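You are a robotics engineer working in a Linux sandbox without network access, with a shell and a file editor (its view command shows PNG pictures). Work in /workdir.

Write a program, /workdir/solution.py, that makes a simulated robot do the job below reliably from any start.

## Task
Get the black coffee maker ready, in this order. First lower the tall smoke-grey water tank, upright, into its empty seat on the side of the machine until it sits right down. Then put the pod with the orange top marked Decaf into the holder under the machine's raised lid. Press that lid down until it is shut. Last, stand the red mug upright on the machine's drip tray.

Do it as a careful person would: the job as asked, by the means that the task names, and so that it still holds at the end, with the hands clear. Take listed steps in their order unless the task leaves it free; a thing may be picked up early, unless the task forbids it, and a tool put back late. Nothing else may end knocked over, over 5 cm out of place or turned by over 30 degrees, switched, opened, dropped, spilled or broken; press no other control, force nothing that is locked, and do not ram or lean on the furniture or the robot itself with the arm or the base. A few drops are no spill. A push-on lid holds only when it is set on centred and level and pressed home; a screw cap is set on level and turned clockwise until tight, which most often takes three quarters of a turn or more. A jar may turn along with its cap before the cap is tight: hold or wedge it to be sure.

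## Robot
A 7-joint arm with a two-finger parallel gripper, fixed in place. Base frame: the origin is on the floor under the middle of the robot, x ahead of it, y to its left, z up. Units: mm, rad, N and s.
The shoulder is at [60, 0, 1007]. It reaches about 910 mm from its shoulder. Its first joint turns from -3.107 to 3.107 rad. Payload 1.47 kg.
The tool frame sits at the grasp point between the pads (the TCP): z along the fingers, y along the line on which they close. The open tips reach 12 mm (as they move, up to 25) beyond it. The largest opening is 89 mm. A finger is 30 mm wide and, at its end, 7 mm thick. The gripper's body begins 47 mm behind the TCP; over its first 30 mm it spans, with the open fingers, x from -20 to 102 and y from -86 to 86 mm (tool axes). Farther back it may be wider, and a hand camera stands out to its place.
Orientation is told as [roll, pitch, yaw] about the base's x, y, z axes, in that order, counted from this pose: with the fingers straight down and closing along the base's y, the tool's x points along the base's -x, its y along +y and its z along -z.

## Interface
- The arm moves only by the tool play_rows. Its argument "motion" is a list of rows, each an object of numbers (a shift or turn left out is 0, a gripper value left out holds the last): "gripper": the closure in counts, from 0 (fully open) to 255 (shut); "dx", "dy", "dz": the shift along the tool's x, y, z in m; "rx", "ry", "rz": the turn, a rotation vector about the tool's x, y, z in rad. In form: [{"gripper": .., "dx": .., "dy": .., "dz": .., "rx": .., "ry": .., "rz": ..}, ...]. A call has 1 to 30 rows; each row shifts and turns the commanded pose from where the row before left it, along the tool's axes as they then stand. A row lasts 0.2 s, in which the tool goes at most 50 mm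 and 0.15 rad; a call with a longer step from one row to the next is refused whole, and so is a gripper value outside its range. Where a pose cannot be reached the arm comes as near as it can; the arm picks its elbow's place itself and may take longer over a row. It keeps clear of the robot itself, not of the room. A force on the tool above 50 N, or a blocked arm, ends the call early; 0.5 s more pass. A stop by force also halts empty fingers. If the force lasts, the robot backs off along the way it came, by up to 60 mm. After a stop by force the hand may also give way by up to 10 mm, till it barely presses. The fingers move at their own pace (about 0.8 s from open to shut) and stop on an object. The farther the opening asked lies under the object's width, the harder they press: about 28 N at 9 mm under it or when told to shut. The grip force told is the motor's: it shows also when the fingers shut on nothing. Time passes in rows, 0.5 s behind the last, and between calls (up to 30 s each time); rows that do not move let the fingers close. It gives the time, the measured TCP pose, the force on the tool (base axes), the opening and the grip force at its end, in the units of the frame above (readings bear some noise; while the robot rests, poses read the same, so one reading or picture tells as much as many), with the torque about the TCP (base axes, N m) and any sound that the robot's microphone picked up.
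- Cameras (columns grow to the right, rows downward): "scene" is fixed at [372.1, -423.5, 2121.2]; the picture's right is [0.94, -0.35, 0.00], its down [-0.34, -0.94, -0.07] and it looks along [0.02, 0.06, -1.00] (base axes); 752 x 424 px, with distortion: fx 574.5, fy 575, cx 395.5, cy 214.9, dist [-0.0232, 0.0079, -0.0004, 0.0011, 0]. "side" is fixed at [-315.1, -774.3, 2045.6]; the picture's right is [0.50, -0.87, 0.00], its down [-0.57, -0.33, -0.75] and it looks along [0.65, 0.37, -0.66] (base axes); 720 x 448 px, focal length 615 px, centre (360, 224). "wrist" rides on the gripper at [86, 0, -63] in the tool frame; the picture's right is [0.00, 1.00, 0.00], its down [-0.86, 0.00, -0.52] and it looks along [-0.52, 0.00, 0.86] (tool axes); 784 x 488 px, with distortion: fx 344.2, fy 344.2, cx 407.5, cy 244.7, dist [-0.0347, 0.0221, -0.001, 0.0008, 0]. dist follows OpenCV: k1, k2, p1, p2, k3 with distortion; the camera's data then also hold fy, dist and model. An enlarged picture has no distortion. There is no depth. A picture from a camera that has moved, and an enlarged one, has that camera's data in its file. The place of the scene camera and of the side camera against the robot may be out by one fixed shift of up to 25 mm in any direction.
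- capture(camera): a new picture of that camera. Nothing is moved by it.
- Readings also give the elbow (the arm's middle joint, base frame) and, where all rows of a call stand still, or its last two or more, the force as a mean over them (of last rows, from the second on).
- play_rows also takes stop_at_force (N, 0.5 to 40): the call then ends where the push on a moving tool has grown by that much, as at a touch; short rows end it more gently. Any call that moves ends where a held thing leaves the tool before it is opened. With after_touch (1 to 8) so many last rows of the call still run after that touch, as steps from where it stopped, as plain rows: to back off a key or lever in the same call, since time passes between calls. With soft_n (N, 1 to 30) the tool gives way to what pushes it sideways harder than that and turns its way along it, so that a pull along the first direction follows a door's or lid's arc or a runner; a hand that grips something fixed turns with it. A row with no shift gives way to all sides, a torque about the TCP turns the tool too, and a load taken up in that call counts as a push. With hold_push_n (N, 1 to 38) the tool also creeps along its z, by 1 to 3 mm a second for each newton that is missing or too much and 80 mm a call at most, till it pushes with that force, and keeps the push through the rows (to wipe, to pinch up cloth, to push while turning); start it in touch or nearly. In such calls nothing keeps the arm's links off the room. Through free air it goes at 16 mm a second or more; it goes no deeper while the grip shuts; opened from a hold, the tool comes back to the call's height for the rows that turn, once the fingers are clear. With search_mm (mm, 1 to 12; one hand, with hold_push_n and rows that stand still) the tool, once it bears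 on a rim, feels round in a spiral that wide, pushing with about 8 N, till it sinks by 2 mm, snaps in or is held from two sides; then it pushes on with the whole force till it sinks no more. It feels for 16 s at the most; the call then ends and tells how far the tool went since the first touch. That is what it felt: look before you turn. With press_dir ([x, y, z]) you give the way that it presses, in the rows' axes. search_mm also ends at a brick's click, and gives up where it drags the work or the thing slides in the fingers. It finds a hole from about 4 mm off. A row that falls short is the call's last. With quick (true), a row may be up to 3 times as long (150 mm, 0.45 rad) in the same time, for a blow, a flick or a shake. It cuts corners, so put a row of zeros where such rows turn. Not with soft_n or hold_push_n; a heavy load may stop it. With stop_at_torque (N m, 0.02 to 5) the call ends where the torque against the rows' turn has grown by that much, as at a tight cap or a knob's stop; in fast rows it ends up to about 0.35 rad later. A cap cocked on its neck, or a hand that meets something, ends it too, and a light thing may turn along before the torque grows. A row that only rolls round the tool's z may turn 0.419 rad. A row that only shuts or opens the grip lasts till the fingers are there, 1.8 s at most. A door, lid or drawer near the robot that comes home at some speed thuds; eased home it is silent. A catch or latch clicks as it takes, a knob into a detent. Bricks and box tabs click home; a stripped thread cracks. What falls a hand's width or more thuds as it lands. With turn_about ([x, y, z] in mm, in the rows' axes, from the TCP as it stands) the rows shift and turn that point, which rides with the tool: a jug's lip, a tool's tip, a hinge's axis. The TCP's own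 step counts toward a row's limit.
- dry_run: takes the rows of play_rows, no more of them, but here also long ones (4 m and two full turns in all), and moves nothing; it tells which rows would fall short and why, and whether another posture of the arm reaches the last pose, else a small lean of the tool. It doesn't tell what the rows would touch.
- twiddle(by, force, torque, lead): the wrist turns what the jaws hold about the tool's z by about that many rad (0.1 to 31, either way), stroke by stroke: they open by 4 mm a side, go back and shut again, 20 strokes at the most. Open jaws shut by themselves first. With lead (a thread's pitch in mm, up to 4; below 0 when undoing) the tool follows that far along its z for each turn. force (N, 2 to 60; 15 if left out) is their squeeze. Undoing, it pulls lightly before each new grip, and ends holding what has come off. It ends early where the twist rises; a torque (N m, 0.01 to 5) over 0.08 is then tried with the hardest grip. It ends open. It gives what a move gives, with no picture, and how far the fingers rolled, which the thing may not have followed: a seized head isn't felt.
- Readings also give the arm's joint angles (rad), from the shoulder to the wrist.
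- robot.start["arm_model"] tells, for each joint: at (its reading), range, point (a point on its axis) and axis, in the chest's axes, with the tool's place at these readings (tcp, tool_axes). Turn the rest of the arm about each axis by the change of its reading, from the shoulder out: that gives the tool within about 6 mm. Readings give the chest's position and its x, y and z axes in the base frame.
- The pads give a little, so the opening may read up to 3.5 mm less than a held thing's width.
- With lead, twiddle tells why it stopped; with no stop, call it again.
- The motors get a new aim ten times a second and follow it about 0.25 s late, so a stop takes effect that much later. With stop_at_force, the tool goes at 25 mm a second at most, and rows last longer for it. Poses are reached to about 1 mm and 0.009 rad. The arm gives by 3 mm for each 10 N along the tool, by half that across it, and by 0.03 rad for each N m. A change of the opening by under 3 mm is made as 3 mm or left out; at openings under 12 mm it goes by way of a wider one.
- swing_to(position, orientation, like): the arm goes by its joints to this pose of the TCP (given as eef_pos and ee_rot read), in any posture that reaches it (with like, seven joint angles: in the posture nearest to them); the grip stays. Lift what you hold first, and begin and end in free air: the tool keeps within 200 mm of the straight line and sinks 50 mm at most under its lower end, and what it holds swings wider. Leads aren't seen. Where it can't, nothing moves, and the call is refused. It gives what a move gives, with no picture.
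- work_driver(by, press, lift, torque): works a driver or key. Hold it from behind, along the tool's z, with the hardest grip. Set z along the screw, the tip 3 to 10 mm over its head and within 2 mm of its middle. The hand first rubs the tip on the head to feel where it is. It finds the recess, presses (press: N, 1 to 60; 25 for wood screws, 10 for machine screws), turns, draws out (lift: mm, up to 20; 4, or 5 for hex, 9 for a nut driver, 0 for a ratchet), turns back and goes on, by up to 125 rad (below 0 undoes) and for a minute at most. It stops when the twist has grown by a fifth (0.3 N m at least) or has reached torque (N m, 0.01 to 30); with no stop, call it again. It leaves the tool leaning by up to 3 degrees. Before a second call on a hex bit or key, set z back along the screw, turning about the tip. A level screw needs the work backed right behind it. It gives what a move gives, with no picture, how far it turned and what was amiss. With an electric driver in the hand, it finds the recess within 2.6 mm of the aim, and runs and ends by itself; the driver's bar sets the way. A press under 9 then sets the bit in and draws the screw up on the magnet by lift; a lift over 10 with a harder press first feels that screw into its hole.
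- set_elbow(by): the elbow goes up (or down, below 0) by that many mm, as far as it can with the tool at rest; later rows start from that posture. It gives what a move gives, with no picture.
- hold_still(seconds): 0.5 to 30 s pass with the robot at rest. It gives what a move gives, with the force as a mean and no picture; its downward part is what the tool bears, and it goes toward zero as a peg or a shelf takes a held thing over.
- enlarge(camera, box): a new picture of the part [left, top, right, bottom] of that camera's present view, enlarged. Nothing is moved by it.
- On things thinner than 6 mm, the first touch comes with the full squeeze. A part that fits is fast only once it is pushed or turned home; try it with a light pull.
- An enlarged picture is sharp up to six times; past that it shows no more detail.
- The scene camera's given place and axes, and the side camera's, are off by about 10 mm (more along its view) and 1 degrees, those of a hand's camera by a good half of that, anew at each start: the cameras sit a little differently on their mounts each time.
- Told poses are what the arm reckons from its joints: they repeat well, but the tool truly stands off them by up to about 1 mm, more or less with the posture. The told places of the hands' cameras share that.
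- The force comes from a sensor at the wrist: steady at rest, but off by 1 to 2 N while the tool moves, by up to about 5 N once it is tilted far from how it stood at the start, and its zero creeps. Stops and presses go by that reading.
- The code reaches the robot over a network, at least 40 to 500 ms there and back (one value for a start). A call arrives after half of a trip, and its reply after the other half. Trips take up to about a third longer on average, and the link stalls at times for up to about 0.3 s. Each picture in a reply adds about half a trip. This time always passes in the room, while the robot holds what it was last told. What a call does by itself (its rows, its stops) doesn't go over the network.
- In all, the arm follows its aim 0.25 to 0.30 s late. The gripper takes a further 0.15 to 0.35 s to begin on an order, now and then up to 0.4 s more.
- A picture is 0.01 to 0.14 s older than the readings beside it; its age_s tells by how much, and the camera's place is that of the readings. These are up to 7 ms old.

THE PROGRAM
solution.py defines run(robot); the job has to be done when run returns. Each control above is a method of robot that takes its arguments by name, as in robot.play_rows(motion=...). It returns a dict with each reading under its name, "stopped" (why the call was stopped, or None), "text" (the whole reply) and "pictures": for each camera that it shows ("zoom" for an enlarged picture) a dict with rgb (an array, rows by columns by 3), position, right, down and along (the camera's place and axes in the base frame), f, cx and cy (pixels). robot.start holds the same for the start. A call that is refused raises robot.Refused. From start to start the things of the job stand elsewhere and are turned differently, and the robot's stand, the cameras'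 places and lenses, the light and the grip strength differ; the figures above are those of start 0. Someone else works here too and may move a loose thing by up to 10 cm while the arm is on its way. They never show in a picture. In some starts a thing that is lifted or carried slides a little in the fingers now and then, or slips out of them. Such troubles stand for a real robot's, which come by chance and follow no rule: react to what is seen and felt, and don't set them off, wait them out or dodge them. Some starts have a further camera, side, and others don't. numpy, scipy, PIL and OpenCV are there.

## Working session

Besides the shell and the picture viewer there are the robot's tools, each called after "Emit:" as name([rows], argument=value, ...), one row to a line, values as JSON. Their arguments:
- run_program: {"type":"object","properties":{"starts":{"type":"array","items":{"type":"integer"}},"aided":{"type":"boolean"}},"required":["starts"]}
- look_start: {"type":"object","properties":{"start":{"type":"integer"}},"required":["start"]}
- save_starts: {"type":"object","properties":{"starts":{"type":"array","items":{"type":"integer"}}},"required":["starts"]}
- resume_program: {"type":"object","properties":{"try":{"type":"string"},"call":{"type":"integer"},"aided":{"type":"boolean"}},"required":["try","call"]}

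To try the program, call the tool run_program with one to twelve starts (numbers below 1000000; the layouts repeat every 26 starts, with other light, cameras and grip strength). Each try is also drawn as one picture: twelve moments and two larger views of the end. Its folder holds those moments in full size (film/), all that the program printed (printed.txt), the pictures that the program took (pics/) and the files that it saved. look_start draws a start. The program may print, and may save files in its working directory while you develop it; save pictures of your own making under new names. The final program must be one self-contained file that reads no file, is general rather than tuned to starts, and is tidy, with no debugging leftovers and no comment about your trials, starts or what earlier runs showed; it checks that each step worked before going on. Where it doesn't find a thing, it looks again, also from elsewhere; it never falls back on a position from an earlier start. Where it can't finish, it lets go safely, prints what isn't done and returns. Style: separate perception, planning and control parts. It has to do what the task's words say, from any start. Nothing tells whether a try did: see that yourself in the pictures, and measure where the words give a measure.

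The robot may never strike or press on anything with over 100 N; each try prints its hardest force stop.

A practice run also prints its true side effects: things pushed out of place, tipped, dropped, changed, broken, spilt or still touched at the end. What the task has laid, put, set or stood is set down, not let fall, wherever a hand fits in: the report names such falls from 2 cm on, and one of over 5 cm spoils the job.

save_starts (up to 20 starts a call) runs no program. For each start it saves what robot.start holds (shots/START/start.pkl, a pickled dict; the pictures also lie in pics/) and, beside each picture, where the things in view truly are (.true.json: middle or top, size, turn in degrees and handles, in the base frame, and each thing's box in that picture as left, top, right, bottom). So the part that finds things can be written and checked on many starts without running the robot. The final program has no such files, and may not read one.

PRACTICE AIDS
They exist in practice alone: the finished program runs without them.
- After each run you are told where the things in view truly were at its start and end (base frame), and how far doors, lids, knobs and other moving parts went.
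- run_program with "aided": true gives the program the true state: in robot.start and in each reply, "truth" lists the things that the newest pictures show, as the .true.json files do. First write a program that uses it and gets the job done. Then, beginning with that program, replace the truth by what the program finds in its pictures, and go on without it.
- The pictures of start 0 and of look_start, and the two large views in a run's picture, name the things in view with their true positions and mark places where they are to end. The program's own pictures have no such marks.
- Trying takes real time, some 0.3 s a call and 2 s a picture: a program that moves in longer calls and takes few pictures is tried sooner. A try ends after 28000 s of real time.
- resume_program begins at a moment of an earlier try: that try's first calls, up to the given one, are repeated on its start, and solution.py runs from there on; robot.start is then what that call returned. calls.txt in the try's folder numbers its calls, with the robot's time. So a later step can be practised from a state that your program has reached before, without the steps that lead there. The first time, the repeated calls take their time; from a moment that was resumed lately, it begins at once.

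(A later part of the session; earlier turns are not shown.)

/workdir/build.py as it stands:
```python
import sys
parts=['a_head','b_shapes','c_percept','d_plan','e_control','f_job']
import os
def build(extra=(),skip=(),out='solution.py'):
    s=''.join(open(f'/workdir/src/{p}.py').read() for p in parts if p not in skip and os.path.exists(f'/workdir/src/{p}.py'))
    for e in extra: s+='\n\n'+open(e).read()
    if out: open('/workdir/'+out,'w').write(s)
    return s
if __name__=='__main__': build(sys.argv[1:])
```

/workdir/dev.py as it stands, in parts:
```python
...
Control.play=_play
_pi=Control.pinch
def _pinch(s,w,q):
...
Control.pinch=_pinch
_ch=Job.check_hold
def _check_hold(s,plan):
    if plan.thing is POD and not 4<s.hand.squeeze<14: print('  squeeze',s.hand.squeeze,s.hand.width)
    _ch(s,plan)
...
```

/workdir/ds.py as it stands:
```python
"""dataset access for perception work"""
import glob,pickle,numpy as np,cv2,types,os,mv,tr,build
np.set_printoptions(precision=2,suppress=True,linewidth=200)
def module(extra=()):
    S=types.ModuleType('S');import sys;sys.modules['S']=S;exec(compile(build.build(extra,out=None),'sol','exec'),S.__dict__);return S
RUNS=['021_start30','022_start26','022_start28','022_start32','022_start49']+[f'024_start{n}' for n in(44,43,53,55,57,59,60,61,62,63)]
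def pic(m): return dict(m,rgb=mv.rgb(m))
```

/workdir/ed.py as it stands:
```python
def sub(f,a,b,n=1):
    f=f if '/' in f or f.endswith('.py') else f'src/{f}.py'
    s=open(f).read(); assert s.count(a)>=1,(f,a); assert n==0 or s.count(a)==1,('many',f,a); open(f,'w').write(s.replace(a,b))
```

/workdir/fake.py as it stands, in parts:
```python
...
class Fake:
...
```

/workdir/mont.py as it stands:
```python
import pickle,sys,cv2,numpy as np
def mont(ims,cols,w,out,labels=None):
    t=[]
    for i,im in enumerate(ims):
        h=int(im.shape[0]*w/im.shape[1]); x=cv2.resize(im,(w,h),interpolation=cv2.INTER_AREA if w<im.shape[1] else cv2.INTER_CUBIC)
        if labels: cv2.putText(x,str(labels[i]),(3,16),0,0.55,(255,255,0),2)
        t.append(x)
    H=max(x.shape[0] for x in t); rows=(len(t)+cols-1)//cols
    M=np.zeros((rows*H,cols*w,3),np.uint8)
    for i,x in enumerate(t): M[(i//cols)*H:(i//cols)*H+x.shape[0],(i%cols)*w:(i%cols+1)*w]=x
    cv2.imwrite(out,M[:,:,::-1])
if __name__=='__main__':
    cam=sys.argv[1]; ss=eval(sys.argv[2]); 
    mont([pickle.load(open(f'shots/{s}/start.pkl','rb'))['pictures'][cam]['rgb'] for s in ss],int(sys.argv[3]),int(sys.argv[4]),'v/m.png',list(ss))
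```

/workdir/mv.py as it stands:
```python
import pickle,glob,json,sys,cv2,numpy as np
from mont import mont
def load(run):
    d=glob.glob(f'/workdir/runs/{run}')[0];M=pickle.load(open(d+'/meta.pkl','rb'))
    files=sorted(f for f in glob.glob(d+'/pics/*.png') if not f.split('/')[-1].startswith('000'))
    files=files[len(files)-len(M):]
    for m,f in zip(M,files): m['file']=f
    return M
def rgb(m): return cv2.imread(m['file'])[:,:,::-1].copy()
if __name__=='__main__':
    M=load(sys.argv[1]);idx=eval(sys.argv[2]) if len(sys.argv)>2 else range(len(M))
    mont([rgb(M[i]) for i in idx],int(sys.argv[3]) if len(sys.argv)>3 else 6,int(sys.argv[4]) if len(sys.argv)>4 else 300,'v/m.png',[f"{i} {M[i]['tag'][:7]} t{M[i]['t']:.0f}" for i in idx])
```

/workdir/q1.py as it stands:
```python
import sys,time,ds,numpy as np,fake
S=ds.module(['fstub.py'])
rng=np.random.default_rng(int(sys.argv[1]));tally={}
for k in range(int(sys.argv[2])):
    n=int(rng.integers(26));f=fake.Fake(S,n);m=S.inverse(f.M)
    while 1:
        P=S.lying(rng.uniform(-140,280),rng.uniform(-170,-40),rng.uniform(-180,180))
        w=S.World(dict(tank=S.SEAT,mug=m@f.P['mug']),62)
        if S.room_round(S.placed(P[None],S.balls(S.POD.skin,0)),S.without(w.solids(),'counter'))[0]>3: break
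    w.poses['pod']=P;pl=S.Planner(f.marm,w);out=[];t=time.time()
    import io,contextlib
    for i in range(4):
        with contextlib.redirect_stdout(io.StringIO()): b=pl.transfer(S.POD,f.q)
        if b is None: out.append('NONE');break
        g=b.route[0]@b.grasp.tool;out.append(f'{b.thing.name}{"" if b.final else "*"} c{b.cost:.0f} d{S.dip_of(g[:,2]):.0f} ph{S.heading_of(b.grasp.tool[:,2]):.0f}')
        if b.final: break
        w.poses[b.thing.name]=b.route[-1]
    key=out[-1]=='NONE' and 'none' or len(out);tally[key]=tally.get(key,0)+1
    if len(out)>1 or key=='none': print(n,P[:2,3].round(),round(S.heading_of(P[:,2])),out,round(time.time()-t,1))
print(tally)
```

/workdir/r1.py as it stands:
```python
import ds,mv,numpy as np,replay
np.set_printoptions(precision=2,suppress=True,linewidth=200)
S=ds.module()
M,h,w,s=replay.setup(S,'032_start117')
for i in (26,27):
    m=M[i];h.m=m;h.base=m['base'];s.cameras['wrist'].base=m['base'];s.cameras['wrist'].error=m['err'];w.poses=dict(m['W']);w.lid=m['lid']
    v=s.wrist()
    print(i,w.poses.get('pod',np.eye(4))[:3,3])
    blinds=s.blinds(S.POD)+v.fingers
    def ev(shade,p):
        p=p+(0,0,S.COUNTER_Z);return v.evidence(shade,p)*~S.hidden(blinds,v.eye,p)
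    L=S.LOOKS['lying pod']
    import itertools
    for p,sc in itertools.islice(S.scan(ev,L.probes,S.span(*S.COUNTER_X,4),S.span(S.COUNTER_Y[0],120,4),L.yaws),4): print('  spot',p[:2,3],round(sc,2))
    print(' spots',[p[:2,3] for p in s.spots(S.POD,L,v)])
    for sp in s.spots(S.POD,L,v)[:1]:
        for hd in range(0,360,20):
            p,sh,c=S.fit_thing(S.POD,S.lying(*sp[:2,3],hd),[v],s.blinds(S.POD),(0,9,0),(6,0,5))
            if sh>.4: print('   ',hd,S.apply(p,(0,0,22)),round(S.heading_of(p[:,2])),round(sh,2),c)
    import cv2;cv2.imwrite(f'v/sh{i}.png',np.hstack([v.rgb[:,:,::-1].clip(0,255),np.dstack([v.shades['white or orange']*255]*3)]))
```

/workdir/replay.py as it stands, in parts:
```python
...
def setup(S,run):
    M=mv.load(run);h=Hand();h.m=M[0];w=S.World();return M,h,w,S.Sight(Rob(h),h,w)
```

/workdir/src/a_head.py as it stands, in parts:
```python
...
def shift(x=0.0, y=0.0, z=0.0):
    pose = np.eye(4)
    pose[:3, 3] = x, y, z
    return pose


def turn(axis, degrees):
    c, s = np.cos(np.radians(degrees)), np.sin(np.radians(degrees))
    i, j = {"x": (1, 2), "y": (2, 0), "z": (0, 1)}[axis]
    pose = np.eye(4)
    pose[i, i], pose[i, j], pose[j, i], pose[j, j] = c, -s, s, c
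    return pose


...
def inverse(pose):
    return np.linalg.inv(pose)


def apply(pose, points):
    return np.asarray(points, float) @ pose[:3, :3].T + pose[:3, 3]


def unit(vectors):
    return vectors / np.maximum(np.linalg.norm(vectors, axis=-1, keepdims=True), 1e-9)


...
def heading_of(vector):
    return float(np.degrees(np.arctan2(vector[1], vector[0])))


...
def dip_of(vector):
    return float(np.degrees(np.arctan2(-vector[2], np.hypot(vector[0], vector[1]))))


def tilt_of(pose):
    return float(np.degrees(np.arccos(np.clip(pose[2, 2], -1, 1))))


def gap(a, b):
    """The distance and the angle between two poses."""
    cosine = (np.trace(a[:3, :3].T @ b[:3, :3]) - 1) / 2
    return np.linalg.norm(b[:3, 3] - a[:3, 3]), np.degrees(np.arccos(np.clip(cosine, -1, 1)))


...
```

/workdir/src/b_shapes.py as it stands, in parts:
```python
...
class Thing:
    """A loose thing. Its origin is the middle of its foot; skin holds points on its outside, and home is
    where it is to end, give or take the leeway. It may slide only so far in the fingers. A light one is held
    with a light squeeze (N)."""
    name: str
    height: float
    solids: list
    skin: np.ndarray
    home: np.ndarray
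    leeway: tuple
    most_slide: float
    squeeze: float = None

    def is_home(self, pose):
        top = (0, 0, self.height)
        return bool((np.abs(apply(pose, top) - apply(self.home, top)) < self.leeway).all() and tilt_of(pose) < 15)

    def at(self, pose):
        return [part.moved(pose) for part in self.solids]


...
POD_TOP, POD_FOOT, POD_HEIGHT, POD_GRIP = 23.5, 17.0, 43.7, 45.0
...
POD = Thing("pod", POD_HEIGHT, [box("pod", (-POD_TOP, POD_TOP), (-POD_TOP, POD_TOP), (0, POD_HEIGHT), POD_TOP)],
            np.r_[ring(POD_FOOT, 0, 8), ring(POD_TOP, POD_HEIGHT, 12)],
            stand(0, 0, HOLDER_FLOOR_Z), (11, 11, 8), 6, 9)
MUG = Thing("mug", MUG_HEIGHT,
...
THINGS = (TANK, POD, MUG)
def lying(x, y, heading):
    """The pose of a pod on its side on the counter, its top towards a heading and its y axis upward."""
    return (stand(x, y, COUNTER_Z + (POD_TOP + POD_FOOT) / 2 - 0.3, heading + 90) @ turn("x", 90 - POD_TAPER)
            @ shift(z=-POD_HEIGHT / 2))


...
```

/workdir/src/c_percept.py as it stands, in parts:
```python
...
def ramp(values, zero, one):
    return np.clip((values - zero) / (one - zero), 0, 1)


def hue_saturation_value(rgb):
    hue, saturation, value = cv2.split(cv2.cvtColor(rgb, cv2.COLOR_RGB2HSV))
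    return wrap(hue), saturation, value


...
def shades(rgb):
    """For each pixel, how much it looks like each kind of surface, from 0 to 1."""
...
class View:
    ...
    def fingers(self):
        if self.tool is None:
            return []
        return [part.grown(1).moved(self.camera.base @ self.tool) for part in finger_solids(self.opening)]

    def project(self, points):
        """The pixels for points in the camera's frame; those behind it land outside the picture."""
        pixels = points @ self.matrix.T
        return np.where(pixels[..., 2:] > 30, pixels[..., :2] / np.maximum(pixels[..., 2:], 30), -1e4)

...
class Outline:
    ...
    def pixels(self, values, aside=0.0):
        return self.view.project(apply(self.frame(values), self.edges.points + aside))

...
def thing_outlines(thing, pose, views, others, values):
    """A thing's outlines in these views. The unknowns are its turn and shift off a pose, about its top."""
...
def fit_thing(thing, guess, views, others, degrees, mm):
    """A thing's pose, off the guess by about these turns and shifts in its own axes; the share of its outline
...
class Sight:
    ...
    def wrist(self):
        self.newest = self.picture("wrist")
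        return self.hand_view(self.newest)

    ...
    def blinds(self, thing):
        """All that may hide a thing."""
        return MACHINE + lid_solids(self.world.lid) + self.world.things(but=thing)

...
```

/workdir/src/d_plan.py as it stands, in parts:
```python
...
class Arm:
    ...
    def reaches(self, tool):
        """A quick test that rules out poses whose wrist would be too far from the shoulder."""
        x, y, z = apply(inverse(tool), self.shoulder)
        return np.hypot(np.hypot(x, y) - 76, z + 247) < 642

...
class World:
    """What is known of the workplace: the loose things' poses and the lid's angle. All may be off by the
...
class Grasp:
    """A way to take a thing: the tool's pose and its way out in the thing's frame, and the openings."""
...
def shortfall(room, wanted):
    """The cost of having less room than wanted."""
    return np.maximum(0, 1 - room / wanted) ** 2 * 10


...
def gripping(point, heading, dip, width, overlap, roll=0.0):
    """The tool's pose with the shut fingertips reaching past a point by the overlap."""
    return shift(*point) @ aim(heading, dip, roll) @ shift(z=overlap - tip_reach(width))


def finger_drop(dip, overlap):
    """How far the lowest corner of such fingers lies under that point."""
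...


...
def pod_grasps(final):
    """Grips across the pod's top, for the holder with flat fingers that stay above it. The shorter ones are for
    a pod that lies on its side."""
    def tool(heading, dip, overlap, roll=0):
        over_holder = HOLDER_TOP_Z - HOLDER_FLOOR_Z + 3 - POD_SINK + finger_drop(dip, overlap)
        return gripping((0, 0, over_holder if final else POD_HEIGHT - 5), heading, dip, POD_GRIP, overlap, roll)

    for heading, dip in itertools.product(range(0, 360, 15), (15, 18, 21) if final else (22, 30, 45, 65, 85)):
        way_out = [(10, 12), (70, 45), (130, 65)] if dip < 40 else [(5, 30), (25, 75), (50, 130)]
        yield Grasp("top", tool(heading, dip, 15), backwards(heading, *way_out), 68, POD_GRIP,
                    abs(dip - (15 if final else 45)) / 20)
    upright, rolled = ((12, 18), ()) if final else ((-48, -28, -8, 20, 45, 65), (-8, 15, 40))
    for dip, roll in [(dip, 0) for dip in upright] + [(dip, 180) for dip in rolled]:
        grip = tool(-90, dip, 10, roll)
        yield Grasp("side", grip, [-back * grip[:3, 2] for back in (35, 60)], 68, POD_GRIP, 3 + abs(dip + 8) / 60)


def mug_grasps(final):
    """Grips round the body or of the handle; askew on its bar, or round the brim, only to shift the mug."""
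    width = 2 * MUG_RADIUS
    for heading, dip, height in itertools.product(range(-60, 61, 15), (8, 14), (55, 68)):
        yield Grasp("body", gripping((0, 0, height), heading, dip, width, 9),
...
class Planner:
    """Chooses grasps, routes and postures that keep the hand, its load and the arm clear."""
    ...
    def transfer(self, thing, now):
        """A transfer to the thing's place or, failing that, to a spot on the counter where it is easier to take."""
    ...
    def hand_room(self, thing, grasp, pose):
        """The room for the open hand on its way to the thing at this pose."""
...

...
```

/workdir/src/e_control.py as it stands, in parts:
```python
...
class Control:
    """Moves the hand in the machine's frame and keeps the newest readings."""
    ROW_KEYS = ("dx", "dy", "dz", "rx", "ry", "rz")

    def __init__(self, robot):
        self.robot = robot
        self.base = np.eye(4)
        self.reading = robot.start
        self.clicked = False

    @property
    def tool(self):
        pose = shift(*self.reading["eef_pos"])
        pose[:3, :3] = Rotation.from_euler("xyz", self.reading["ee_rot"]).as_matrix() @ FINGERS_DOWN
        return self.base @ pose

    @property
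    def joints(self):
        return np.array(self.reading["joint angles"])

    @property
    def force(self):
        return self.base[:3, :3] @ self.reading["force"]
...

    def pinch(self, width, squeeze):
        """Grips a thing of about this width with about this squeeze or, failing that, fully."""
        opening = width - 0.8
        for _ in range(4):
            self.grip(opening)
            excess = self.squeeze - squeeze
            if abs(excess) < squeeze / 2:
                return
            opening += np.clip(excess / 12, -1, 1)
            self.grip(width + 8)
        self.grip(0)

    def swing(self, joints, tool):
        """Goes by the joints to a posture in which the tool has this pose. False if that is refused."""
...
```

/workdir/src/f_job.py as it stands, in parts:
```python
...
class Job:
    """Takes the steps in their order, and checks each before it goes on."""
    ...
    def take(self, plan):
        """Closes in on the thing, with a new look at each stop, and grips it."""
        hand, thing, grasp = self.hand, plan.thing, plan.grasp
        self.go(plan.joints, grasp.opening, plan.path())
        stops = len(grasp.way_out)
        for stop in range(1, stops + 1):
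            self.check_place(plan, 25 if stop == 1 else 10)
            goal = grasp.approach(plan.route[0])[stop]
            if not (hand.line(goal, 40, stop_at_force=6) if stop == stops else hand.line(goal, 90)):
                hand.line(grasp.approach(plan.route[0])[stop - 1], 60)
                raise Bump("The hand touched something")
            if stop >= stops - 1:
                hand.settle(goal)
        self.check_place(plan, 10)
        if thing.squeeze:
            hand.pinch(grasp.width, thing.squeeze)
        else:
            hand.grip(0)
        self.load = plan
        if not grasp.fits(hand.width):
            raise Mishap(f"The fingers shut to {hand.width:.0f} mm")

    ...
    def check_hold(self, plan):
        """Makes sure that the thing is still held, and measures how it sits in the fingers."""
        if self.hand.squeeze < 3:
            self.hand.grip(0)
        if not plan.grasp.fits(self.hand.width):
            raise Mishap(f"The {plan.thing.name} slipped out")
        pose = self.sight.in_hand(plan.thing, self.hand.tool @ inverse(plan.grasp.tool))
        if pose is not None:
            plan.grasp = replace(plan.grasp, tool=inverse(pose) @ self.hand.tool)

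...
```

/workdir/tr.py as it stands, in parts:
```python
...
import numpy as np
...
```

```bash
cd /workdir && cp -r src src_bak4 && cat > x.py <<'E'
from ed import sub
sub('d_plan','''    """Grips across the pod's top, for the holder with flat fingers that stay above it. The shorter ones are for
    a pod that lies on its side."""''','''    """Grips across the pod's top, for the holder with flat fingers that stay above it. A pod that lies on its side
    is taken by its sides to stand it up, or by its ends to shift it."""''')
sub('d_plan','''        yield Grasp("side", grip, [-back * grip[:3, 2] for back in (35, 60)], 68, POD_GRIP, 3 + abs(dip + 8) / 60)
''','''        yield Grasp("side", grip, [-back * grip[:3, 2] for back in (35, 60)], 68, POD_GRIP, 3 + abs(dip + 8) / 60)
    for side, dip in () if final else itertools.product((90, -90), (25, 45, 65, 85, 105)):
        grip = shift(z=POD_HEIGHT / 2) @ turn("x", -90) @ gripping((0, 0, finger_drop(dip, 8) - 8), side - 90, dip,
                                                                   POD_HEIGHT, 8)
        yield Grasp("ends", grip, [(0, back / 3, 0) - back * grip[:3, 2] for back in (35, 60)], 62, POD_HEIGHT,
                    4 + abs(dip - 55) / 60)
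''')
sub('b_shapes','''It may slide only so far in the fingers. A light one is held
    with a light squeeze (N)."""''','''It may slide only so far in the fingers. A frail one is held
    with a light squeeze."""''')
sub('b_shapes','    squeeze: float = None\n','    frail: bool = False\n')
sub('b_shapes','(11, 11, 8), 6, 9)','(11, 11, 8), 6, frail=True)')
sub('e_control','''    def pinch(self, width, squeeze):
        """Grips a thing of about this width with about this squeeze or, failing that, fully."""
        opening = width - 0.8
        for _ in range(4):
            self.grip(opening)
            excess = self.squeeze - squeeze
            if abs(excess) < squeeze / 2:
                return
            opening += np.clip(excess / 12, -1, 1)
            self.grip(width + 8)
        self.grip(0)

''','''    def keep_hold(self):
        """Shuts the fingers fully if they press on nothing."""
        if self.reading["grasp_force"] < 8:
            self.grip(0)

''')
sub('e_control','''    @property
    def squeeze(self):
        return self.reading["grasp_force"]

''','')
sub('f_job','''        if thing.squeeze:
            hand.pinch(grasp.width, thing.squeeze)
        else:
            hand.grip(0)
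''','''        hand.grip(grasp.width - 2 if thing.frail else 0)
        hand.keep_hold()
''')
sub('f_job','''        if self.hand.squeeze < 3:
            self.hand.grip(0)
''','''        self.hand.keep_hold()
''')
s=open('dev.py').read()
a=s.index('_pi=Control.pinch');b=s.index('_ch=Job.check_hold')
s=s[:a]+s[b:]
s=s.replace("if plan.thing is POD and not 4<s.hand.squeeze<14: print('  squeeze',s.hand.squeeze,s.hand.width)","if plan.thing is POD and not 14<s.hand.reading['grasp_force']<23 and DEV.get('sq') is not plan: DEV['sq']=plan;print('  squeeze',s.hand.reading['grasp_force'],s.hand.width)")
open('dev.py','w').write(s)
E
PYTHONPATH=$PYTHONPATH:/workdir python3 x.py; grep -n "squeeze\|pinch\|grasp_force" fake.py fstub.py
cat > q5.py <<'E'
import sys,time,ds,numpy as np,fake,io,contextlib
np.set_printoptions(precision=1,suppress=True,linewidth=200)
S=ds.module(['fstub.py'])
f=fake.Fake(S,13);m=S.inverse(f.M);P=S.lying(7,-97,173)
w=S.World(dict(tank=S.SEAT,mug=m@f.P['mug'],pod=P),62);pl=S.Planner(f.marm,w)
for g in S.pod_grasps(False):
    if g.kind=='ends':
        T=P@g.tool;print(T[:3,3],'h',round(S.heading_of(T[:,2])),'dip',round(S.dip_of(T[:,2])),'xup',T[2,0].round(2),'y',T[:3,1],'room',round(pl.hand_room(S.POD,g,P),1))
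for i in range(4):
    t=time.time();b=pl.transfer(S.POD,f.q);print(time.time()-t)
    if b is None: break
    print(b.grasp.kind,b.cost,b.route[-1][:3,3],S.tilt_of(b.route[-1]),S.heading_of(b.route[-1][:,2]))
    if b.final: break
    w.poses[b.thing.name]=b.route[-1]
E
OMP_NUM_THREADS=1 python3 q5.py
```

```text
fake.py:21:        r={'t':round(s.t,1),'eef_pos':T[:3,3].tolist(),'ee_rot':Rotation.from_matrix(T[:3,:3]@s.S.FINGERS_DOWN).as_euler('xyz').tolist(),'force':(s.f+(0,0,-dict(tank=8.6,pod=.2,mug=3.2)[s.held[0]] if s.held else 0)).tolist(),'wrist_torque':[0,0,0],'gripper_width':s.w,'grasp_force':0,'joint angles':s.q.tolist(),'stopped':stopped,'text':'','truth':s.truth()}
[ 11.1 -83.4 951.2] h -101 dip 25 xup 0.9 y [-1.   0.1  0.1] room -54.3
[ 11.2 -86.5 954.6] h -105 dip 44 xup 0.7 y [-1.   0.1  0.1] room -24.5
[ 10.7 -90.9 954.8] h -115 dip 64 xup 0.42 y [-1.   0.1  0.1] room -18.9
[  9.6 -96.  951.5] h -156 dip 80 xup 0.09 y [-1.   0.1  0.1] room -16.7
[   8.  -101.2  945.4] h 112 dip 73 xup -0.26 y [-1.   0.1  0.1] room 1.2
[   7.7 -111.2  951.2] h 87 dip 25 xup 0.9 y [ 1.  -0.1 -0.1] room 7.7
[   8.6 -108.2  954.6] h 91 dip 44 xup 0.7 y [ 1.  -0.1 -0.1] room 8.6
[   9.1 -103.8  954.8] h 101 dip 64 xup 0.42 y [ 1.  -0.1 -0.1] room -4.7
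[  9.3 -98.6 951.5] h 142 dip 80 xup 0.09 y [ 1.  -0.1 -0.1] room -21.4
[  9.  -93.2 945.4] h -126 dip 73 xup -0.26 y [ 1.  -0.1 -0.1] room -25.0
pod:*ends c13 h91 d44
1.4947540760040283
ends 13.428952135494248 [  41.6 -140.   931.7] 81.5397719676939 180.0
pod:side c12 h-0 d80
1.2878520488739014
side 12.113677395447688 [   0.    0. 1137.] 0.0 0.0
```

```bash
cd /workdir && sed -i "s/{b.thing.name}{\"\" if b.final else \"\*\"} c/{b.thing.name}{\"\" if b.final else \"*\"}{b.grasp.kind} c/" q1.py && (OMP_NUM_THREADS=1 python3 q1.py 1 40 > /tmp/a.txt & OMP_NUM_THREADS=1 python3 q1.py 2 40 > /tmp/b.txt; wait); grep -h "NONE\|ends\|{" /tmp/a.txt /tmp/b.txt | cut -c1-170
```

```text
12 [ 280. -158.] 162 ['mug*body c4 d8 ph0', 'mug*body c5 d14 ph15', 'NONE'] 4.3
13 [   1. -134.] 118 ['pod*ends c13 d80 ph-95', 'pod*ends c13 d80 ph-95', 'pod*side c11 d74 ph-90', 'podtop c11 d83 ph-90'] 8.0
6 [  91. -188.] 91 ['pod*ends c13 d80 ph-95', 'pod*side c11 d74 ph-90', 'podside c12 d80 ph-90'] 5.0
10 [  91. -148.] 104 ['pod*ends c13 d80 ph-95', 'pod*ends c13 d80 ph-95', 'podside c14 d86 ph-90'] 6.4
7 [ -54. -158.] 90 ['pod*ends c14 d80 ph-95', 'pod*side c10 d74 ph-90', 'podside c13 d80 ph-90'] 5.7
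7 [ -88. -110.] 100 ['pod*ends c16 d64 ph-115', 'podtop c11 d83 ph-90'] 3.0
20 [ 121. -154.] 122 ['pod*ends c13 d64 ph-115', 'pod*ends c13 d80 ph-95', 'podside c19 d86 ph-90'] 7.5
3 [-92. -75.] 130 ['pod*ends c15 d44 ph-135', 'podtop c9 d83 ph-90'] 2.8
25 [ 243. -148.] -6 ['pod*ends c14 d64 ph-65', 'podside c15 d80 ph-90'] 2.5
21 [ 193. -161.] 119 ['pod*ends c13 d64 ph-115', 'pod*side c11 d74 ph-90', 'pod*side c10 d74 ph-90', 'podside c15 d86 ph-90'] 8.6
8 [ 191. -133.] -45 ['pod*ends c14 d64 ph-65', 'podtop c15 d83 ph-90'] 3.5
14 [-111.  -73.] -43 ['pod*ends c15 d44 ph-45', 'podtop c14 d80 ph-90'] 2.4
2 [ 13. -99.] 170 ['pod*ends c13 d44 ph-135', 'podside c14 d86 ph-90'] 2.6
20 [224. -80.] 0 ['pod*ends c18 d44 ph-45', 'podtop c11 d83 ph-90'] 2.6
2 [  41. -149.] 125 ['pod*ends c13 d80 ph-95', 'podside c14 d86 ph-90'] 3.1
15 [ 262. -109.] 70 ['pod*side c18 d34 ph-90', 'pod*ends c13 d80 ph-95', 'pod*ends c13 d80 ph-95', 'podside c18 d86 ph-90'] 9.3
{'none': 1, 4: 5, 3: 5, 1: 16, 2: 13}
7 [ -87. -133.] 61 ['pod*ends c14 d64 ph-115', 'podtop c10 d83 ph-90'] 3.7
8 [199. -74.] -34 ['pod*ends c14 d64 ph-65', 'podtop c15 d83 ph-90'] 3.1
2 [  34. -121.] 43 ['pod*ends c17 d64 ph-65', 'podtop c12 d83 ph-90'] 3.0
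1 [245. -78.] 106 ['pod*ends c13 d80 ph-95', 'podtop c10 d83 ph-90'] 4.2
12 [ 243. -155.] 51 ['mug*body c4 d8 ph0', 'mug*body c5 d14 ph15', 'NONE'] 4.0
15 [ 132. -155.] -11 ['pod*side c11 d74 ph-90', 'pod*ends c14 d80 ph-95', 'pod*ends c13 d80 ph-95', 'podside c18 d86 ph-90'] 11.1
9 [ 100. -109.] 69 ['pod*ends c14 d64 ph-65', 'podtop c12 d83 ph-90'] 2.8
23 [ 94. -66.] 76 ['NONE'] 0.1
2 [ 267. -114.] -87 ['pod*ends c20 d25 ph-25', 'podtop c13 d80 ph-90'] 2.3
19 [  25. -149.] 54 ['pod*ends c14 d80 ph-95', 'pod*ends c13 d80 ph-95', 'podside c14 d86 ph-90'] 6.0
1 [ -85. -122.] 64 ['pod*ends c15 d64 ph-65', 'podtop c12 d83 ph-90'] 3.6
4 [230. -43.] -175 ['NONE'] 0.3
{2: 17, 1: 16, 4: 2, 3: 2, 'none': 3}
```

```bash
cd /workdir && python3 build.py dev.py
```

```text
(no output)
```

Emit:
resume_program(try="032_start117", call=86)

```text
start 117: the program ran to its end; ended at 343 s after 131 calls; force stops 0; side effects: none; picture: runs/033_start117/film.png
truly, at the start (base frame, mm): water tank middle [270.0, 440.0, 1040.0], turned 0.0 degrees; water tank seat top [262.0, 672.0, 935.0], turned 0.0 degrees; coffee pod middle [645.0, 350.0, 936.0], turned 22.0 degrees; pod holder top [380.0, 515.0, 1130.0], turned 0.0 degrees; pod lid middle [380.0, 537.0, 1240.0], turned to 61.9 degrees (shut 0.0, open 75.0); mug middle [662.0, 468.0, 963.0], turned 7.0 degrees; drip tray top [380.0, 515.0, 935.0], turned 0.0 degrees
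truly, at the end (base frame, mm): water tank middle [261.0, 675.0, 1060.0], turned 1.0 degrees; coffee pod middle [388.0, 419.0, 934.0], turned 82.0 degrees; pod holder top [380.0, 515.0, 1130.0], turned 0.0 degrees; pod lid middle [380.0, 537.0, 1240.0], turned to 61.8 degrees (shut 0.0, open 75.0); mug middle [662.0, 468.0, 963.0], turned 7.0 degrees; drip tray top [380.0, 515.0, 935.0], turned 0.0 degrees; pod coffee maker middle [341.0, 605.0, 1062.0], turned 0.0 degrees; coffee pod middle [583.0, 624.0, 940.0], turned -150.0 degrees; large cup button middle [415.0, 655.0, 1212.0], slid to -0.0 (shut 0.0, open 2.0); small cup button middle [345.0, 655.0, 1212.0], slid to -0.0 (shut 0.0, open 2.0); coffee drawer middle [458.0, 597.0, 779.0], slid to 0.0 (shut 0.0, open 444.0); coffee pod middle [637.0, 624.0, 940.0], turned 90.0 degrees; coffee pod middle [583.0, 675.0, 940.0], turned -110.0 degrees; coffee pod box middle [587.0, 675.0, 1035.0], turned 90.0 degrees; coffee maker power button middle [380.0, 715.0, 1212.0], slid to -0.0 (shut 0.0, open 2.0); coffee pod middle [637.0, 675.0, 940.0], turned 130.0 degrees
truly, parts that move: pod lid turns from 0 (shut) to 75 (open) degrees: 61.9 at the start, 61.8 to 61.9 on the way, 61.8 at the end; large cup button slides from 0 (shut) to 2 (open) mm: -0 at the start, -0 to -0 on the way, -0 at the end; small cup button slides from 0 (shut) to 2 (open) mm: -0 at the start, -0 to -0 on the way, -0 at the end; coffee maker power button slides from 0 (shut) to 2 (open) mm: -0 at the start, -0 to -0 on the way, -0 at the end; disc tray slides from 0 (shut) to 135 (open) mm: 0 at the start, 0 to 0 on the way, 0 at the end; radio power button slides from 0 (shut) to 2 (open) mm: -0 at the start, -0 to -0 on the way, -0 at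 the end; chip clip jaw turns from 0 (shut) to 24 (open) degrees: -0 at the start, -0 to -0 on the way, -0 at the end; coffee drawer slides from 0 (shut) to 444 (open) mm: 0 at the start, 0 to 0 on the way, 0 at the end
pod:*ends c13 h92 d45 [ 29.2 -98.3 931.8]
  t182.0 pic10 check_place pod None
The pod is not where it was; looking again.
pod:*ends c13 h90 d43 [  28.2 -100.2  932.9]
  t207.6 pic16 check_place pod None
The pod is not where it was; looking again.
pod:*ends c13 h90 d43 [ 28.2 -99.5 933. ]
  t233.9 pic22 check_place pod None
The pod is not where it was; looking again.
pod:*ends c13 h90 d43 [ 28.2 -99.8 932.9]
  t260.2 pic28 check_place pod None
The pod is not where it was; looking again.
pod:*ends c13 h92 d45 [ 28.2 -99.7 932.5]
  t286.8 pic34 check_place pod None
The pod is not where it was; looking again.
pod:*ends c12 h91 d45 [ 28.3 -99.  933.1]
  t313.2 pic40 check_place pod None
The pod is not where it was; looking again.
pod:*ends c12 h90 d43 [ 27.9 -99.2 933.4]
  t339.7 pic46 check_place pod None
The pod is not where it was; looking again.
Stopped: the pod didn't get to its place in 7 tries. Not done: the pod is not in the holder; the lid is not shut; the mug is not on the drip tray.
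```

```bash
cd /workdir && python3 mv.py 033_start117 "[7,8,9,10,15,16]" 3 520; python3 - <<'E'
import mv
for i,m in enumerate(mv.load('033_start117')[:18]): print(i,m['tag'],m['cam'],m['t'],m['w'])
E
```

```text
0 survey scene 132.7 68.4
1 update_from_above scene 132.7 68.4
2 look_at wrist 140.6 88.7
3 look_at wrist 145.3 88.7
4 look_at wrist 153.5 88.7
5 look_at wrist 158.6 88.7
6 update_from_above scene 158.6 88.7
7 update_from_above scene 158.6 88.7
8 check_place wrist 173.3 61.9
9 check_place wrist 177.1 61.9
10 check_place wrist 182.0 61.9
11 update_from_above scene 182.0 61.9
12 update_from_above scene 186.2 61.9
13 look_at wrist 192.2 88.7
14 check_place wrist 199.9 61.9
15 check_place wrist 203.6 61.9
16 check_place wrist 207.6 61.9
17 update_from_above scene 207.6 61.9
```

View /workdir/v/m.png

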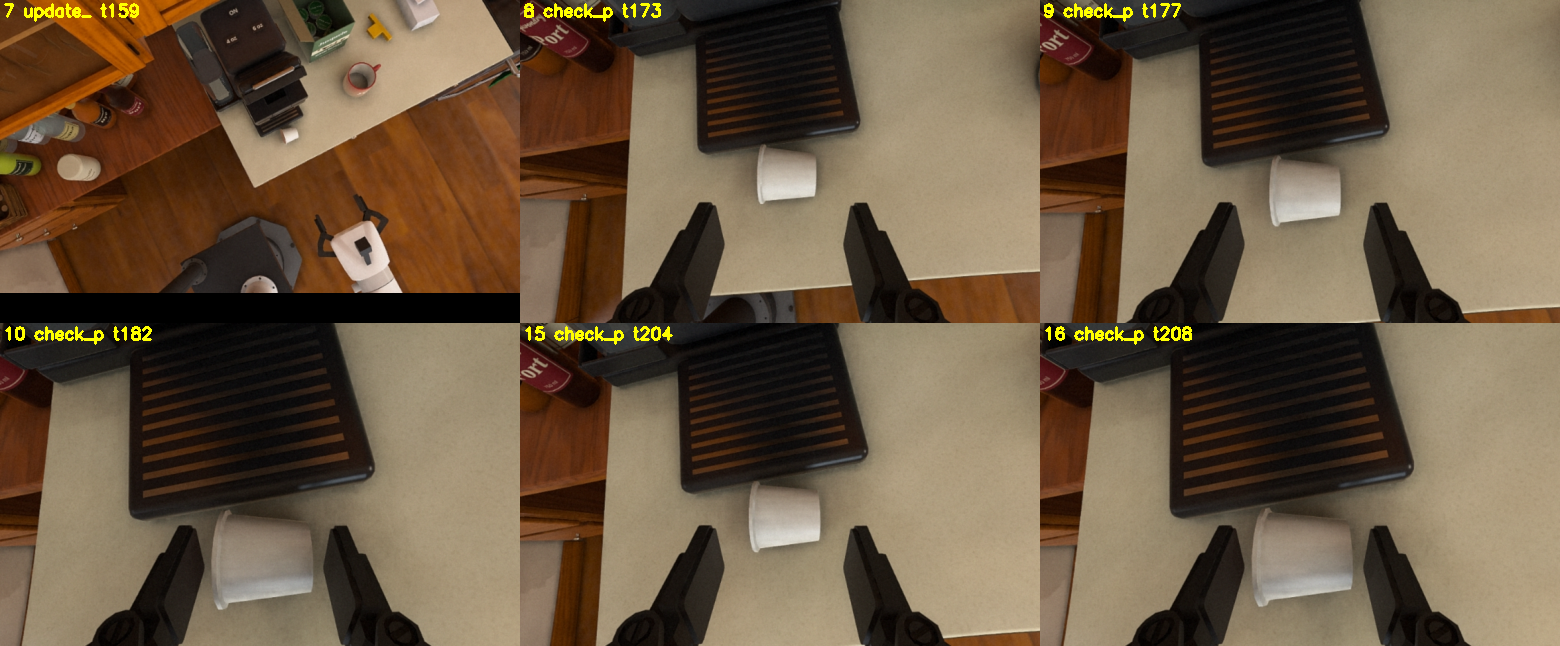

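```bash
cd /workdir && cat > r2.py <<'E'
import ds,mv,numpy as np,replay,cv2,sys
from mont import mont
np.set_printoptions(precision=1,suppress=True,linewidth=200)
S=ds.module()
ims=[];lab=[]
for run,idx in [('033_start117',(8,9,10,16)),('032_start117',(26,27))]:
    M,h,w,s=replay.setup(S,run)
    for i in idx:
        m=M[i];h.m=m;h.base=m['base'];s.cameras['wrist'].base=m['base'];s.cameras['wrist'].error=m['err'];w.poses=dict(m['W']);w.lid=m['lid']
        v=s.wrist();g=S.lying(7,-97,172)
        p,sh,c=S.fit_thing(S.POD,g,[v],s.blinds(S.POD),(0,9,0),(6,0,5))
        px=v.project(S.apply(S.inverse(v.pose),S.apply(p,(0,0,22))))
        x,y=px.astype(int);hsv=np.dstack(S.hue_saturation_value(v.rgb))
        print(run,i,S.apply(p,(0,0,22)),round(S.heading_of(p[:,2])),round(sh,2),c,'rgb',v.rgb[y,x],'sat',hsv[y,x,1].round(2),'counter',v.rgb[y+90,x] if y+90<488 else '')
        k=4;r=95
        im=cv2.resize(np.uint8(v.rgb.clip(0,255))[max(y-r,0):y+r,x-r:x+r],None,fx=k,fy=k,interpolation=cv2.INTER_CUBIC)
        for o in S.thing_outlines(S.POD,p,[v],s.blinds(S.POD),np.zeros(6)):
            for q in o.pixels(np.zeros(6)): cv2.circle(im,tuple(((q-(x-r,max(y-r,0))+.5)*k).astype(int).tolist()),2,(0,255,0),-1)
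        ims+=[im];lab+=[f'{i} {sh:.2f}']
        if i in (10,26): ims+=[np.uint8(np.dstack([v.shades['white or orange'][max(y-r,0):y+r,x-r:x+r]*255]*3))];lab+=['shade']
mont(ims,4,400,'v/m.png',lab)
E
OMP_NUM_THREADS=1 python3 r2.py
```

```text
033_start117 8 [  8.4 -97.7 934.7] 171 0.6 59 rgb [229.  218.1 198.3] sat 0.13 counter [183.9 166.5 131.4]
033_start117 9 [  8.3 -97.5 934.7] 171 0.56 63 rgb [208.4 195.4 178.9] sat 0.14 counter [185.7 168.2 134. ]
033_start117 10 [  8.7 -97.2 934.7] 170 0.39 56 rgb [184.5 170.2 147.9] sat 0.2 counter [154.2 139.3 108.3]
033_start117 16 [  8.7 -97.1 934.7] 170 0.38 55 rgb [183.9 166.7 143.6] sat 0.22 counter [152.8 141.  109.9]
032_start117 26 [  7.5 -97.5 934.9] 170 0.57 39 rgb [250.8 247.2 232.8] sat 0.07 counter [197.8 181.8 145.1]
032_start117 27 [  7. -97. 935.] 172 0.76 48 rgb [248.7 251.4 235.5] sat 0.06 counter [193.3 175.8 138.4]
```

View /workdir/v/m.png

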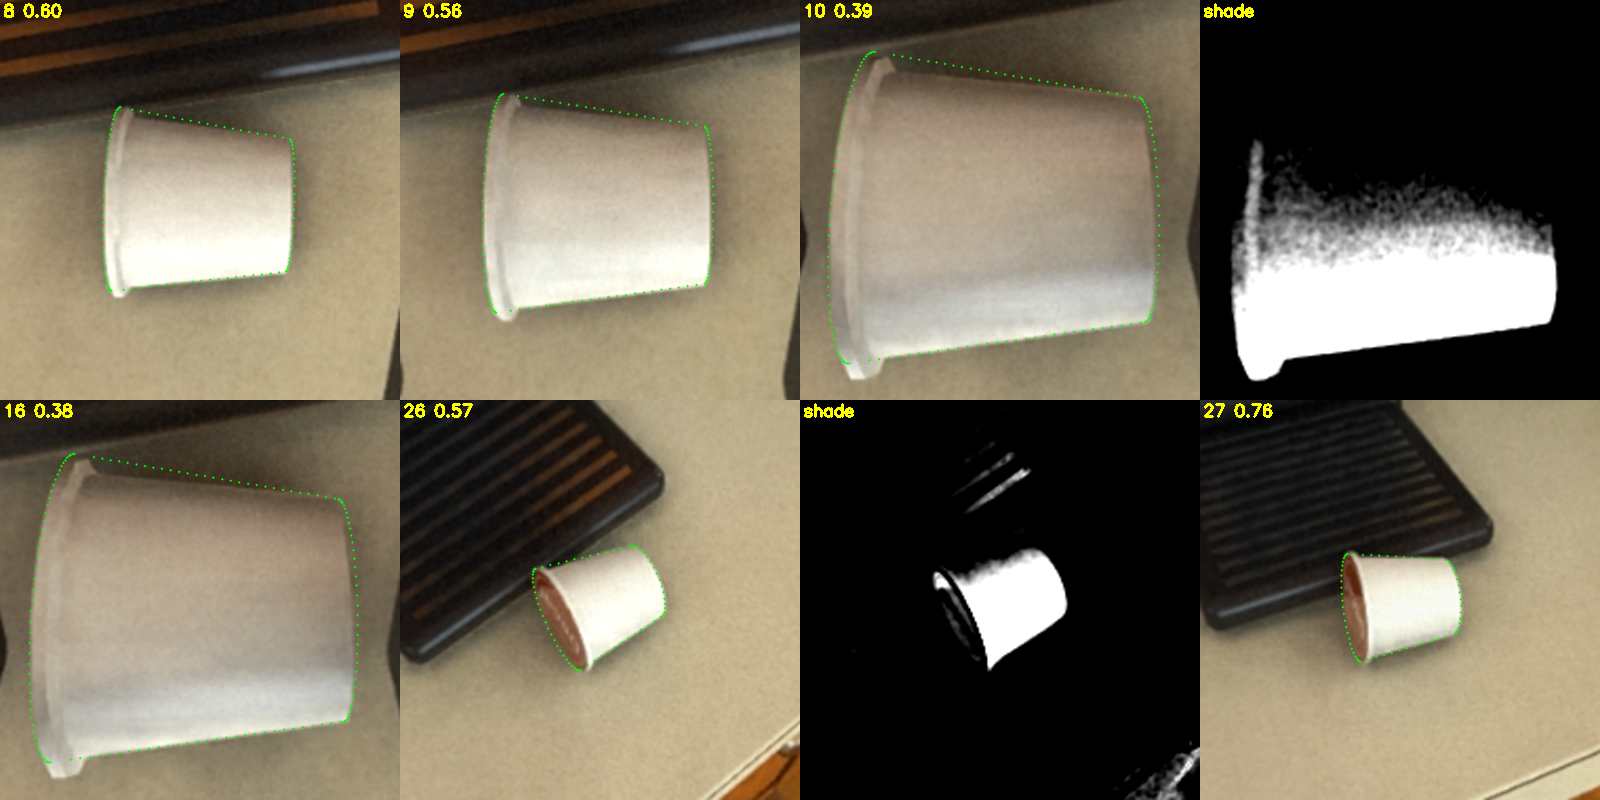

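```bash
cd /workdir && cat > x.py <<'E'
from ed import sub
sub('c_percept','''    white = ramp(saturation, 0.22, 0.15) * ramp(value, 95, 125)
''','''    white = ramp(saturation, 0.22, 0.15) * ramp(value, 95, 125)
    shaded_white = ramp(np.abs(hue - 22), 14, 10) * ramp(saturation, 0.42, 0.34) * ramp(value, 70, 100)
''')
sub('c_percept','''        "white or orange": np.maximum(white, orange),
''','''        "white or orange": np.max([white, shaded_white, orange], axis=0),
''')
sub('c_percept','''    grazed = top[facing != np.roll(facing, 1)]
    grazed.along = unit(grazed.outward * (POD_TOP - POD_FOOT) + (0, 0, POD_HEIGHT))
    sides = [replace(grazed, points=grazed.points - down * grazed.along) for down in np.arange(3, POD_HEIGHT, step)]
''','''    grazed = foot[near != np.roll(near, 1)]
    grazed.along = unit(grazed.outward * (POD_TOP - POD_RIM - POD_FOOT) + (0, 0, POD_HEIGHT))
    sides = [replace(grazed, points=grazed.points + up * grazed.along) for up in np.arange(1, POD_HEIGHT - 4, step)]
''')
sub('b_shapes','POD_TOP, POD_FOOT, POD_HEIGHT, POD_GRIP = 23.5, 17.0, 43.7, 45.0','POD_TOP, POD_RIM, POD_FOOT, POD_HEIGHT, POD_GRIP = 23.5, 1.8, 17.0, 43.7, 45.0')
sub('c_percept','np.zeros(1), 0.45, cup_edges, (0.45, 0.6), None)','np.zeros(1), 0.45, cup_edges, (0.35, 0.6), None)')
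E
PYTHONPATH=$PYTHONPATH:/workdir python3 x.py; OMP_NUM_THREADS=1 python3 r2.py; OMP_NUM_THREADS=1 python3 r1.py 2>&1 | grep -v WARN | cut -c1-150; ls runs | sed -n '60,200p' | tr '\n' ' '
```

```text
033_start117 8 [  8.2 -98.1 934.7] 172 0.93 90 rgb [231.4 218.1 199.5] sat 0.14 counter [185.1 168.8 132. ]
033_start117 9 [  8.1 -98.  934.8] 172 0.87 97 rgb [206.1 195.4 180.2] sat 0.13 counter [181.9 167.2 131.8]
033_start117 10 [  8.4 -98.  934.7] 172 0.65 91 rgb [182.2 166.3 145.2] sat 0.2 counter [156.2 145.4 114.3]
033_start117 16 [  8.5 -97.8 934.7] 172 0.66 92 rgb [181.9 165.2 142.4] sat 0.22 counter [161.8 149.7 117.3]
032_start117 26 [  7.5 -97.6 934.9] 171 0.61 40 rgb [250.8 247.2 232.8] sat 0.07 counter [197.8 181.8 145.1]
032_start117 27 [  7.  -97.2 934.9] 172 0.78 49 rgb [248.7 251.4 235.5] sat 0.06 counter [193.3 175.8 138.4]
26 [   5.25 -132.8   930.81]
  spot [  16. -105.] 0.95
  spot [-160.  -13.] 0.65
  spot [-160.   15.] 0.62
  spot [-160.  -41.] 0.59
 spots [array([  16., -105.]), array([-160.,  -13.]), array([-160.,   15.]), array([-160.,  -41.]), array([-160.,   43.])]
    0 [ 10.27 -98.16 934.1 ] -6 0.46 29
    100 [ 14.3  -93.56 936.67] 94 0.48 30
    160 [  6.95 -98.6  936.54] 170 0.63 41
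    180 [  7.05 -98.48 936.28] 172 0.58 38
    260 [ 14.03 -86.91 932.35] -98 0.41 26
    280 [  9.79 -86.45 932.07] -91 0.48 31
27 [   5.25 -132.8   930.81]
  spot [   8. -105.] 0.99
  spot [-160.  -89.] 0.67
  spot [-160.  -61.] 0.64
  spot [-160.  -33.] 0.6
 spots [array([   8., -105.]), array([-160.,  -89.]), array([-160.,  -61.]), array([-160.,  -33.]), array([696., 103.]), array([ 24., -85.]), array([-
    0 [  9.24 -98.36 935.13] -10 0.53 33
    20 [  7.87 -98.08 935.28] -5 0.46 29
    60 [   4.75 -113.    933.68] 63 0.44 28
    80 [   6.25 -112.95  933.74] 74 0.43 27
    100 [ 15.09 -90.47 936.9 ] 96 0.45 27
    140 [ 14.19 -99.7  934.75] 163 0.44 28
    160 [  6.89 -97.58 935.48] 172 0.75 48
    180 [  7.03 -97.31 935.09] 173 0.8 51
    200 [  5.81 -98.37 934.92] -172 0.46 30
    280 [  9.22 -86.99 932.34] -92 0.46 30
    300 [  3.35 -95.76 933.41] -58 0.45 29
    340 [ 11.96 -99.58 935.23] -15 0.45 29
030_start107 030_start108 030_start109 030_start110 030_start111 030_start112 030_start113 030_start114 030_start115 031_start105 032_start110 032_start116 032_start117 032_start118 032_start119 032_start120 033_start117 
```

View /workdir/v/m.png

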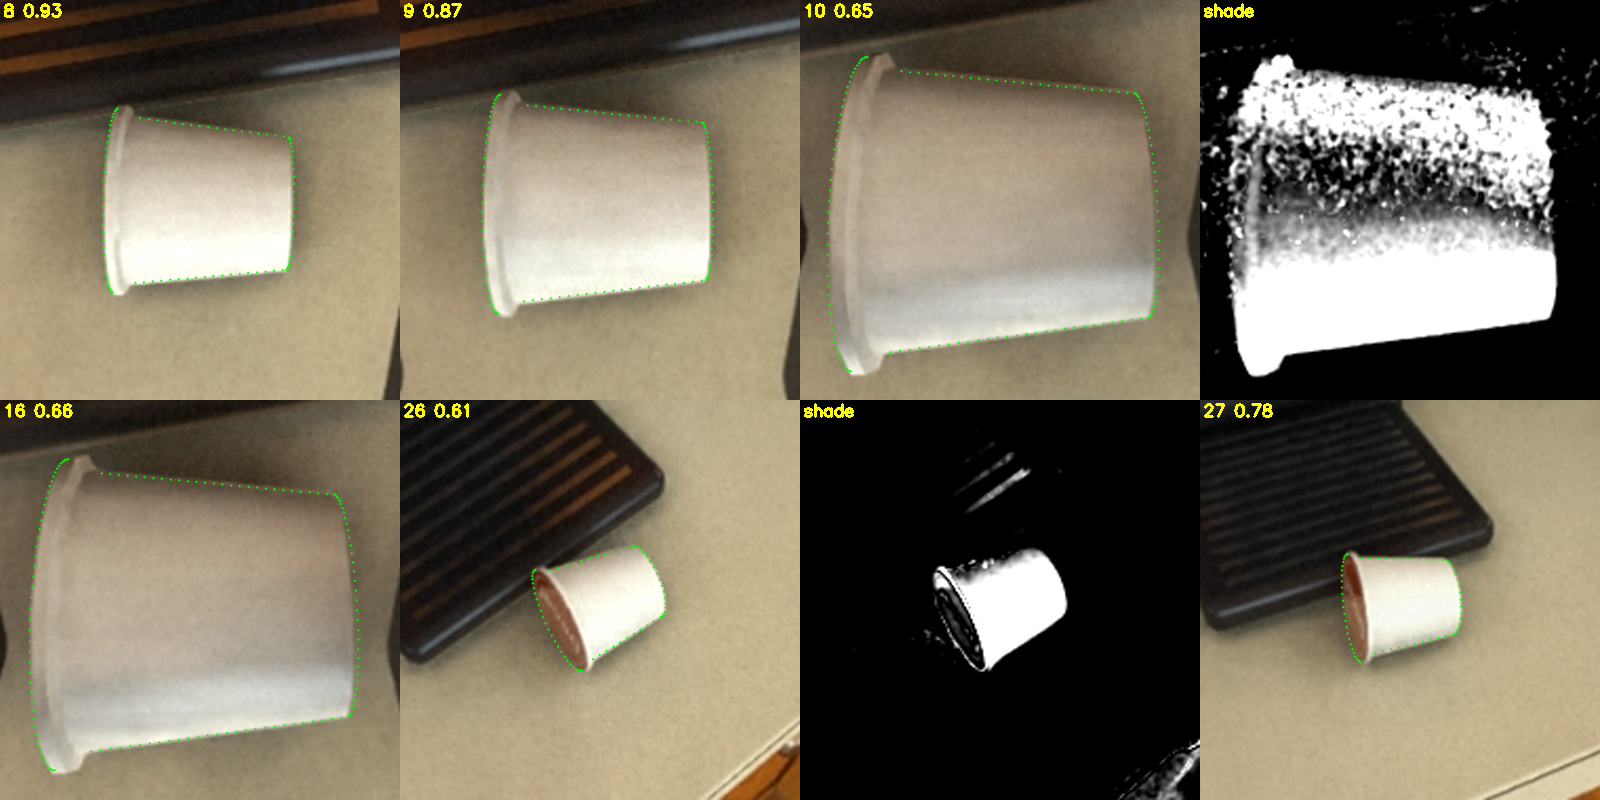

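```bash
cd /workdir && cat > x.py <<'E'
from ed import sub
sub('c_percept','''    shaded_white = ramp(np.abs(hue - 22), 14, 10) * ramp(saturation, 0.42, 0.34) * ramp(value, 70, 100)
''','''    redder_than_counter = ramp(np.abs(hue - 22), 14, 10) * ramp(value, 70, 100)
''')
sub('c_percept','np.max([white, shaded_white, orange], axis=0)','np.maximum(white, redder_than_counter)')
sub('d_plan','''    doubt, and anywhere on the counter there may be something not yet seen, up to that height."""''','''    doubt, and anywhere on the counter there may be something not yet seen, up to that height. Failures are the
    tool's poses for grips that came to nothing."""''')
sub('d_plan','''    loose: list = field(default_factory=lambda: list(THINGS))
''','''    loose: list = field(default_factory=lambda: list(THINGS))
    failures: list = field(default_factory=list)
''')
sub('d_plan','''        rated = [(grasp, self.hand_room(thing, grasp, pose)) for grasp in grasps
                 if self.arm.reaches(pose @ grasp.tool)]
        rated = [(grasp, grasp.cost + shortfall(room, 15)) for grasp, room in rated if room > self.LEAST_ROOM]
''','''        rated = []
        for grasp in grasps:
            tool = pose @ grasp.tool
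            if self.arm.reaches(tool) and (room := self.hand_room(thing, grasp, pose)) > self.LEAST_ROOM:
                failures = sum(max(gap(tool, failure)) < 10 for failure in self.world.failures)
                rated.append((grasp, grasp.cost + shortfall(room, 15) + 2 * failures ** 2))
''')
sub('f_job','''            try:
                self.take(plan)
''','''            grip = plan.route[0] @ plan.grasp.tool
            try:
                self.take(plan)
''')
sub('f_job','''                mishap = error
''','''                mishap = error
                world.failures.append(grip)
''')
E
PYTHONPATH=$PYTHONPATH:/workdir python3 x.py; OMP_NUM_THREADS=1 python3 r2.py | cut -c1-70; python3 build.py dev.py
```

```text
033_start117 8 [  8.2 -98.1 934.7] 172 0.93 90 rgb [231.4 218.1 199.5]
033_start117 9 [  8.1 -98.  934.8] 172 0.87 97 rgb [206.1 195.4 180.2]
033_start117 10 [  8.5 -97.9 934.7] 172 0.65 92 rgb [182.2 166.3 145.2
033_start117 16 [  8.5 -97.8 934.7] 172 0.71 99 rgb [181.9 165.2 142.4
032_start117 26 [  7.7 -97.7 934.8] 171 0.91 60 rgb [250.8 247.2 232.8
032_start117 27 [  7.2 -97.1 934.9] 172 1.0 63 rgb [248.7 251.4 235.5]
```

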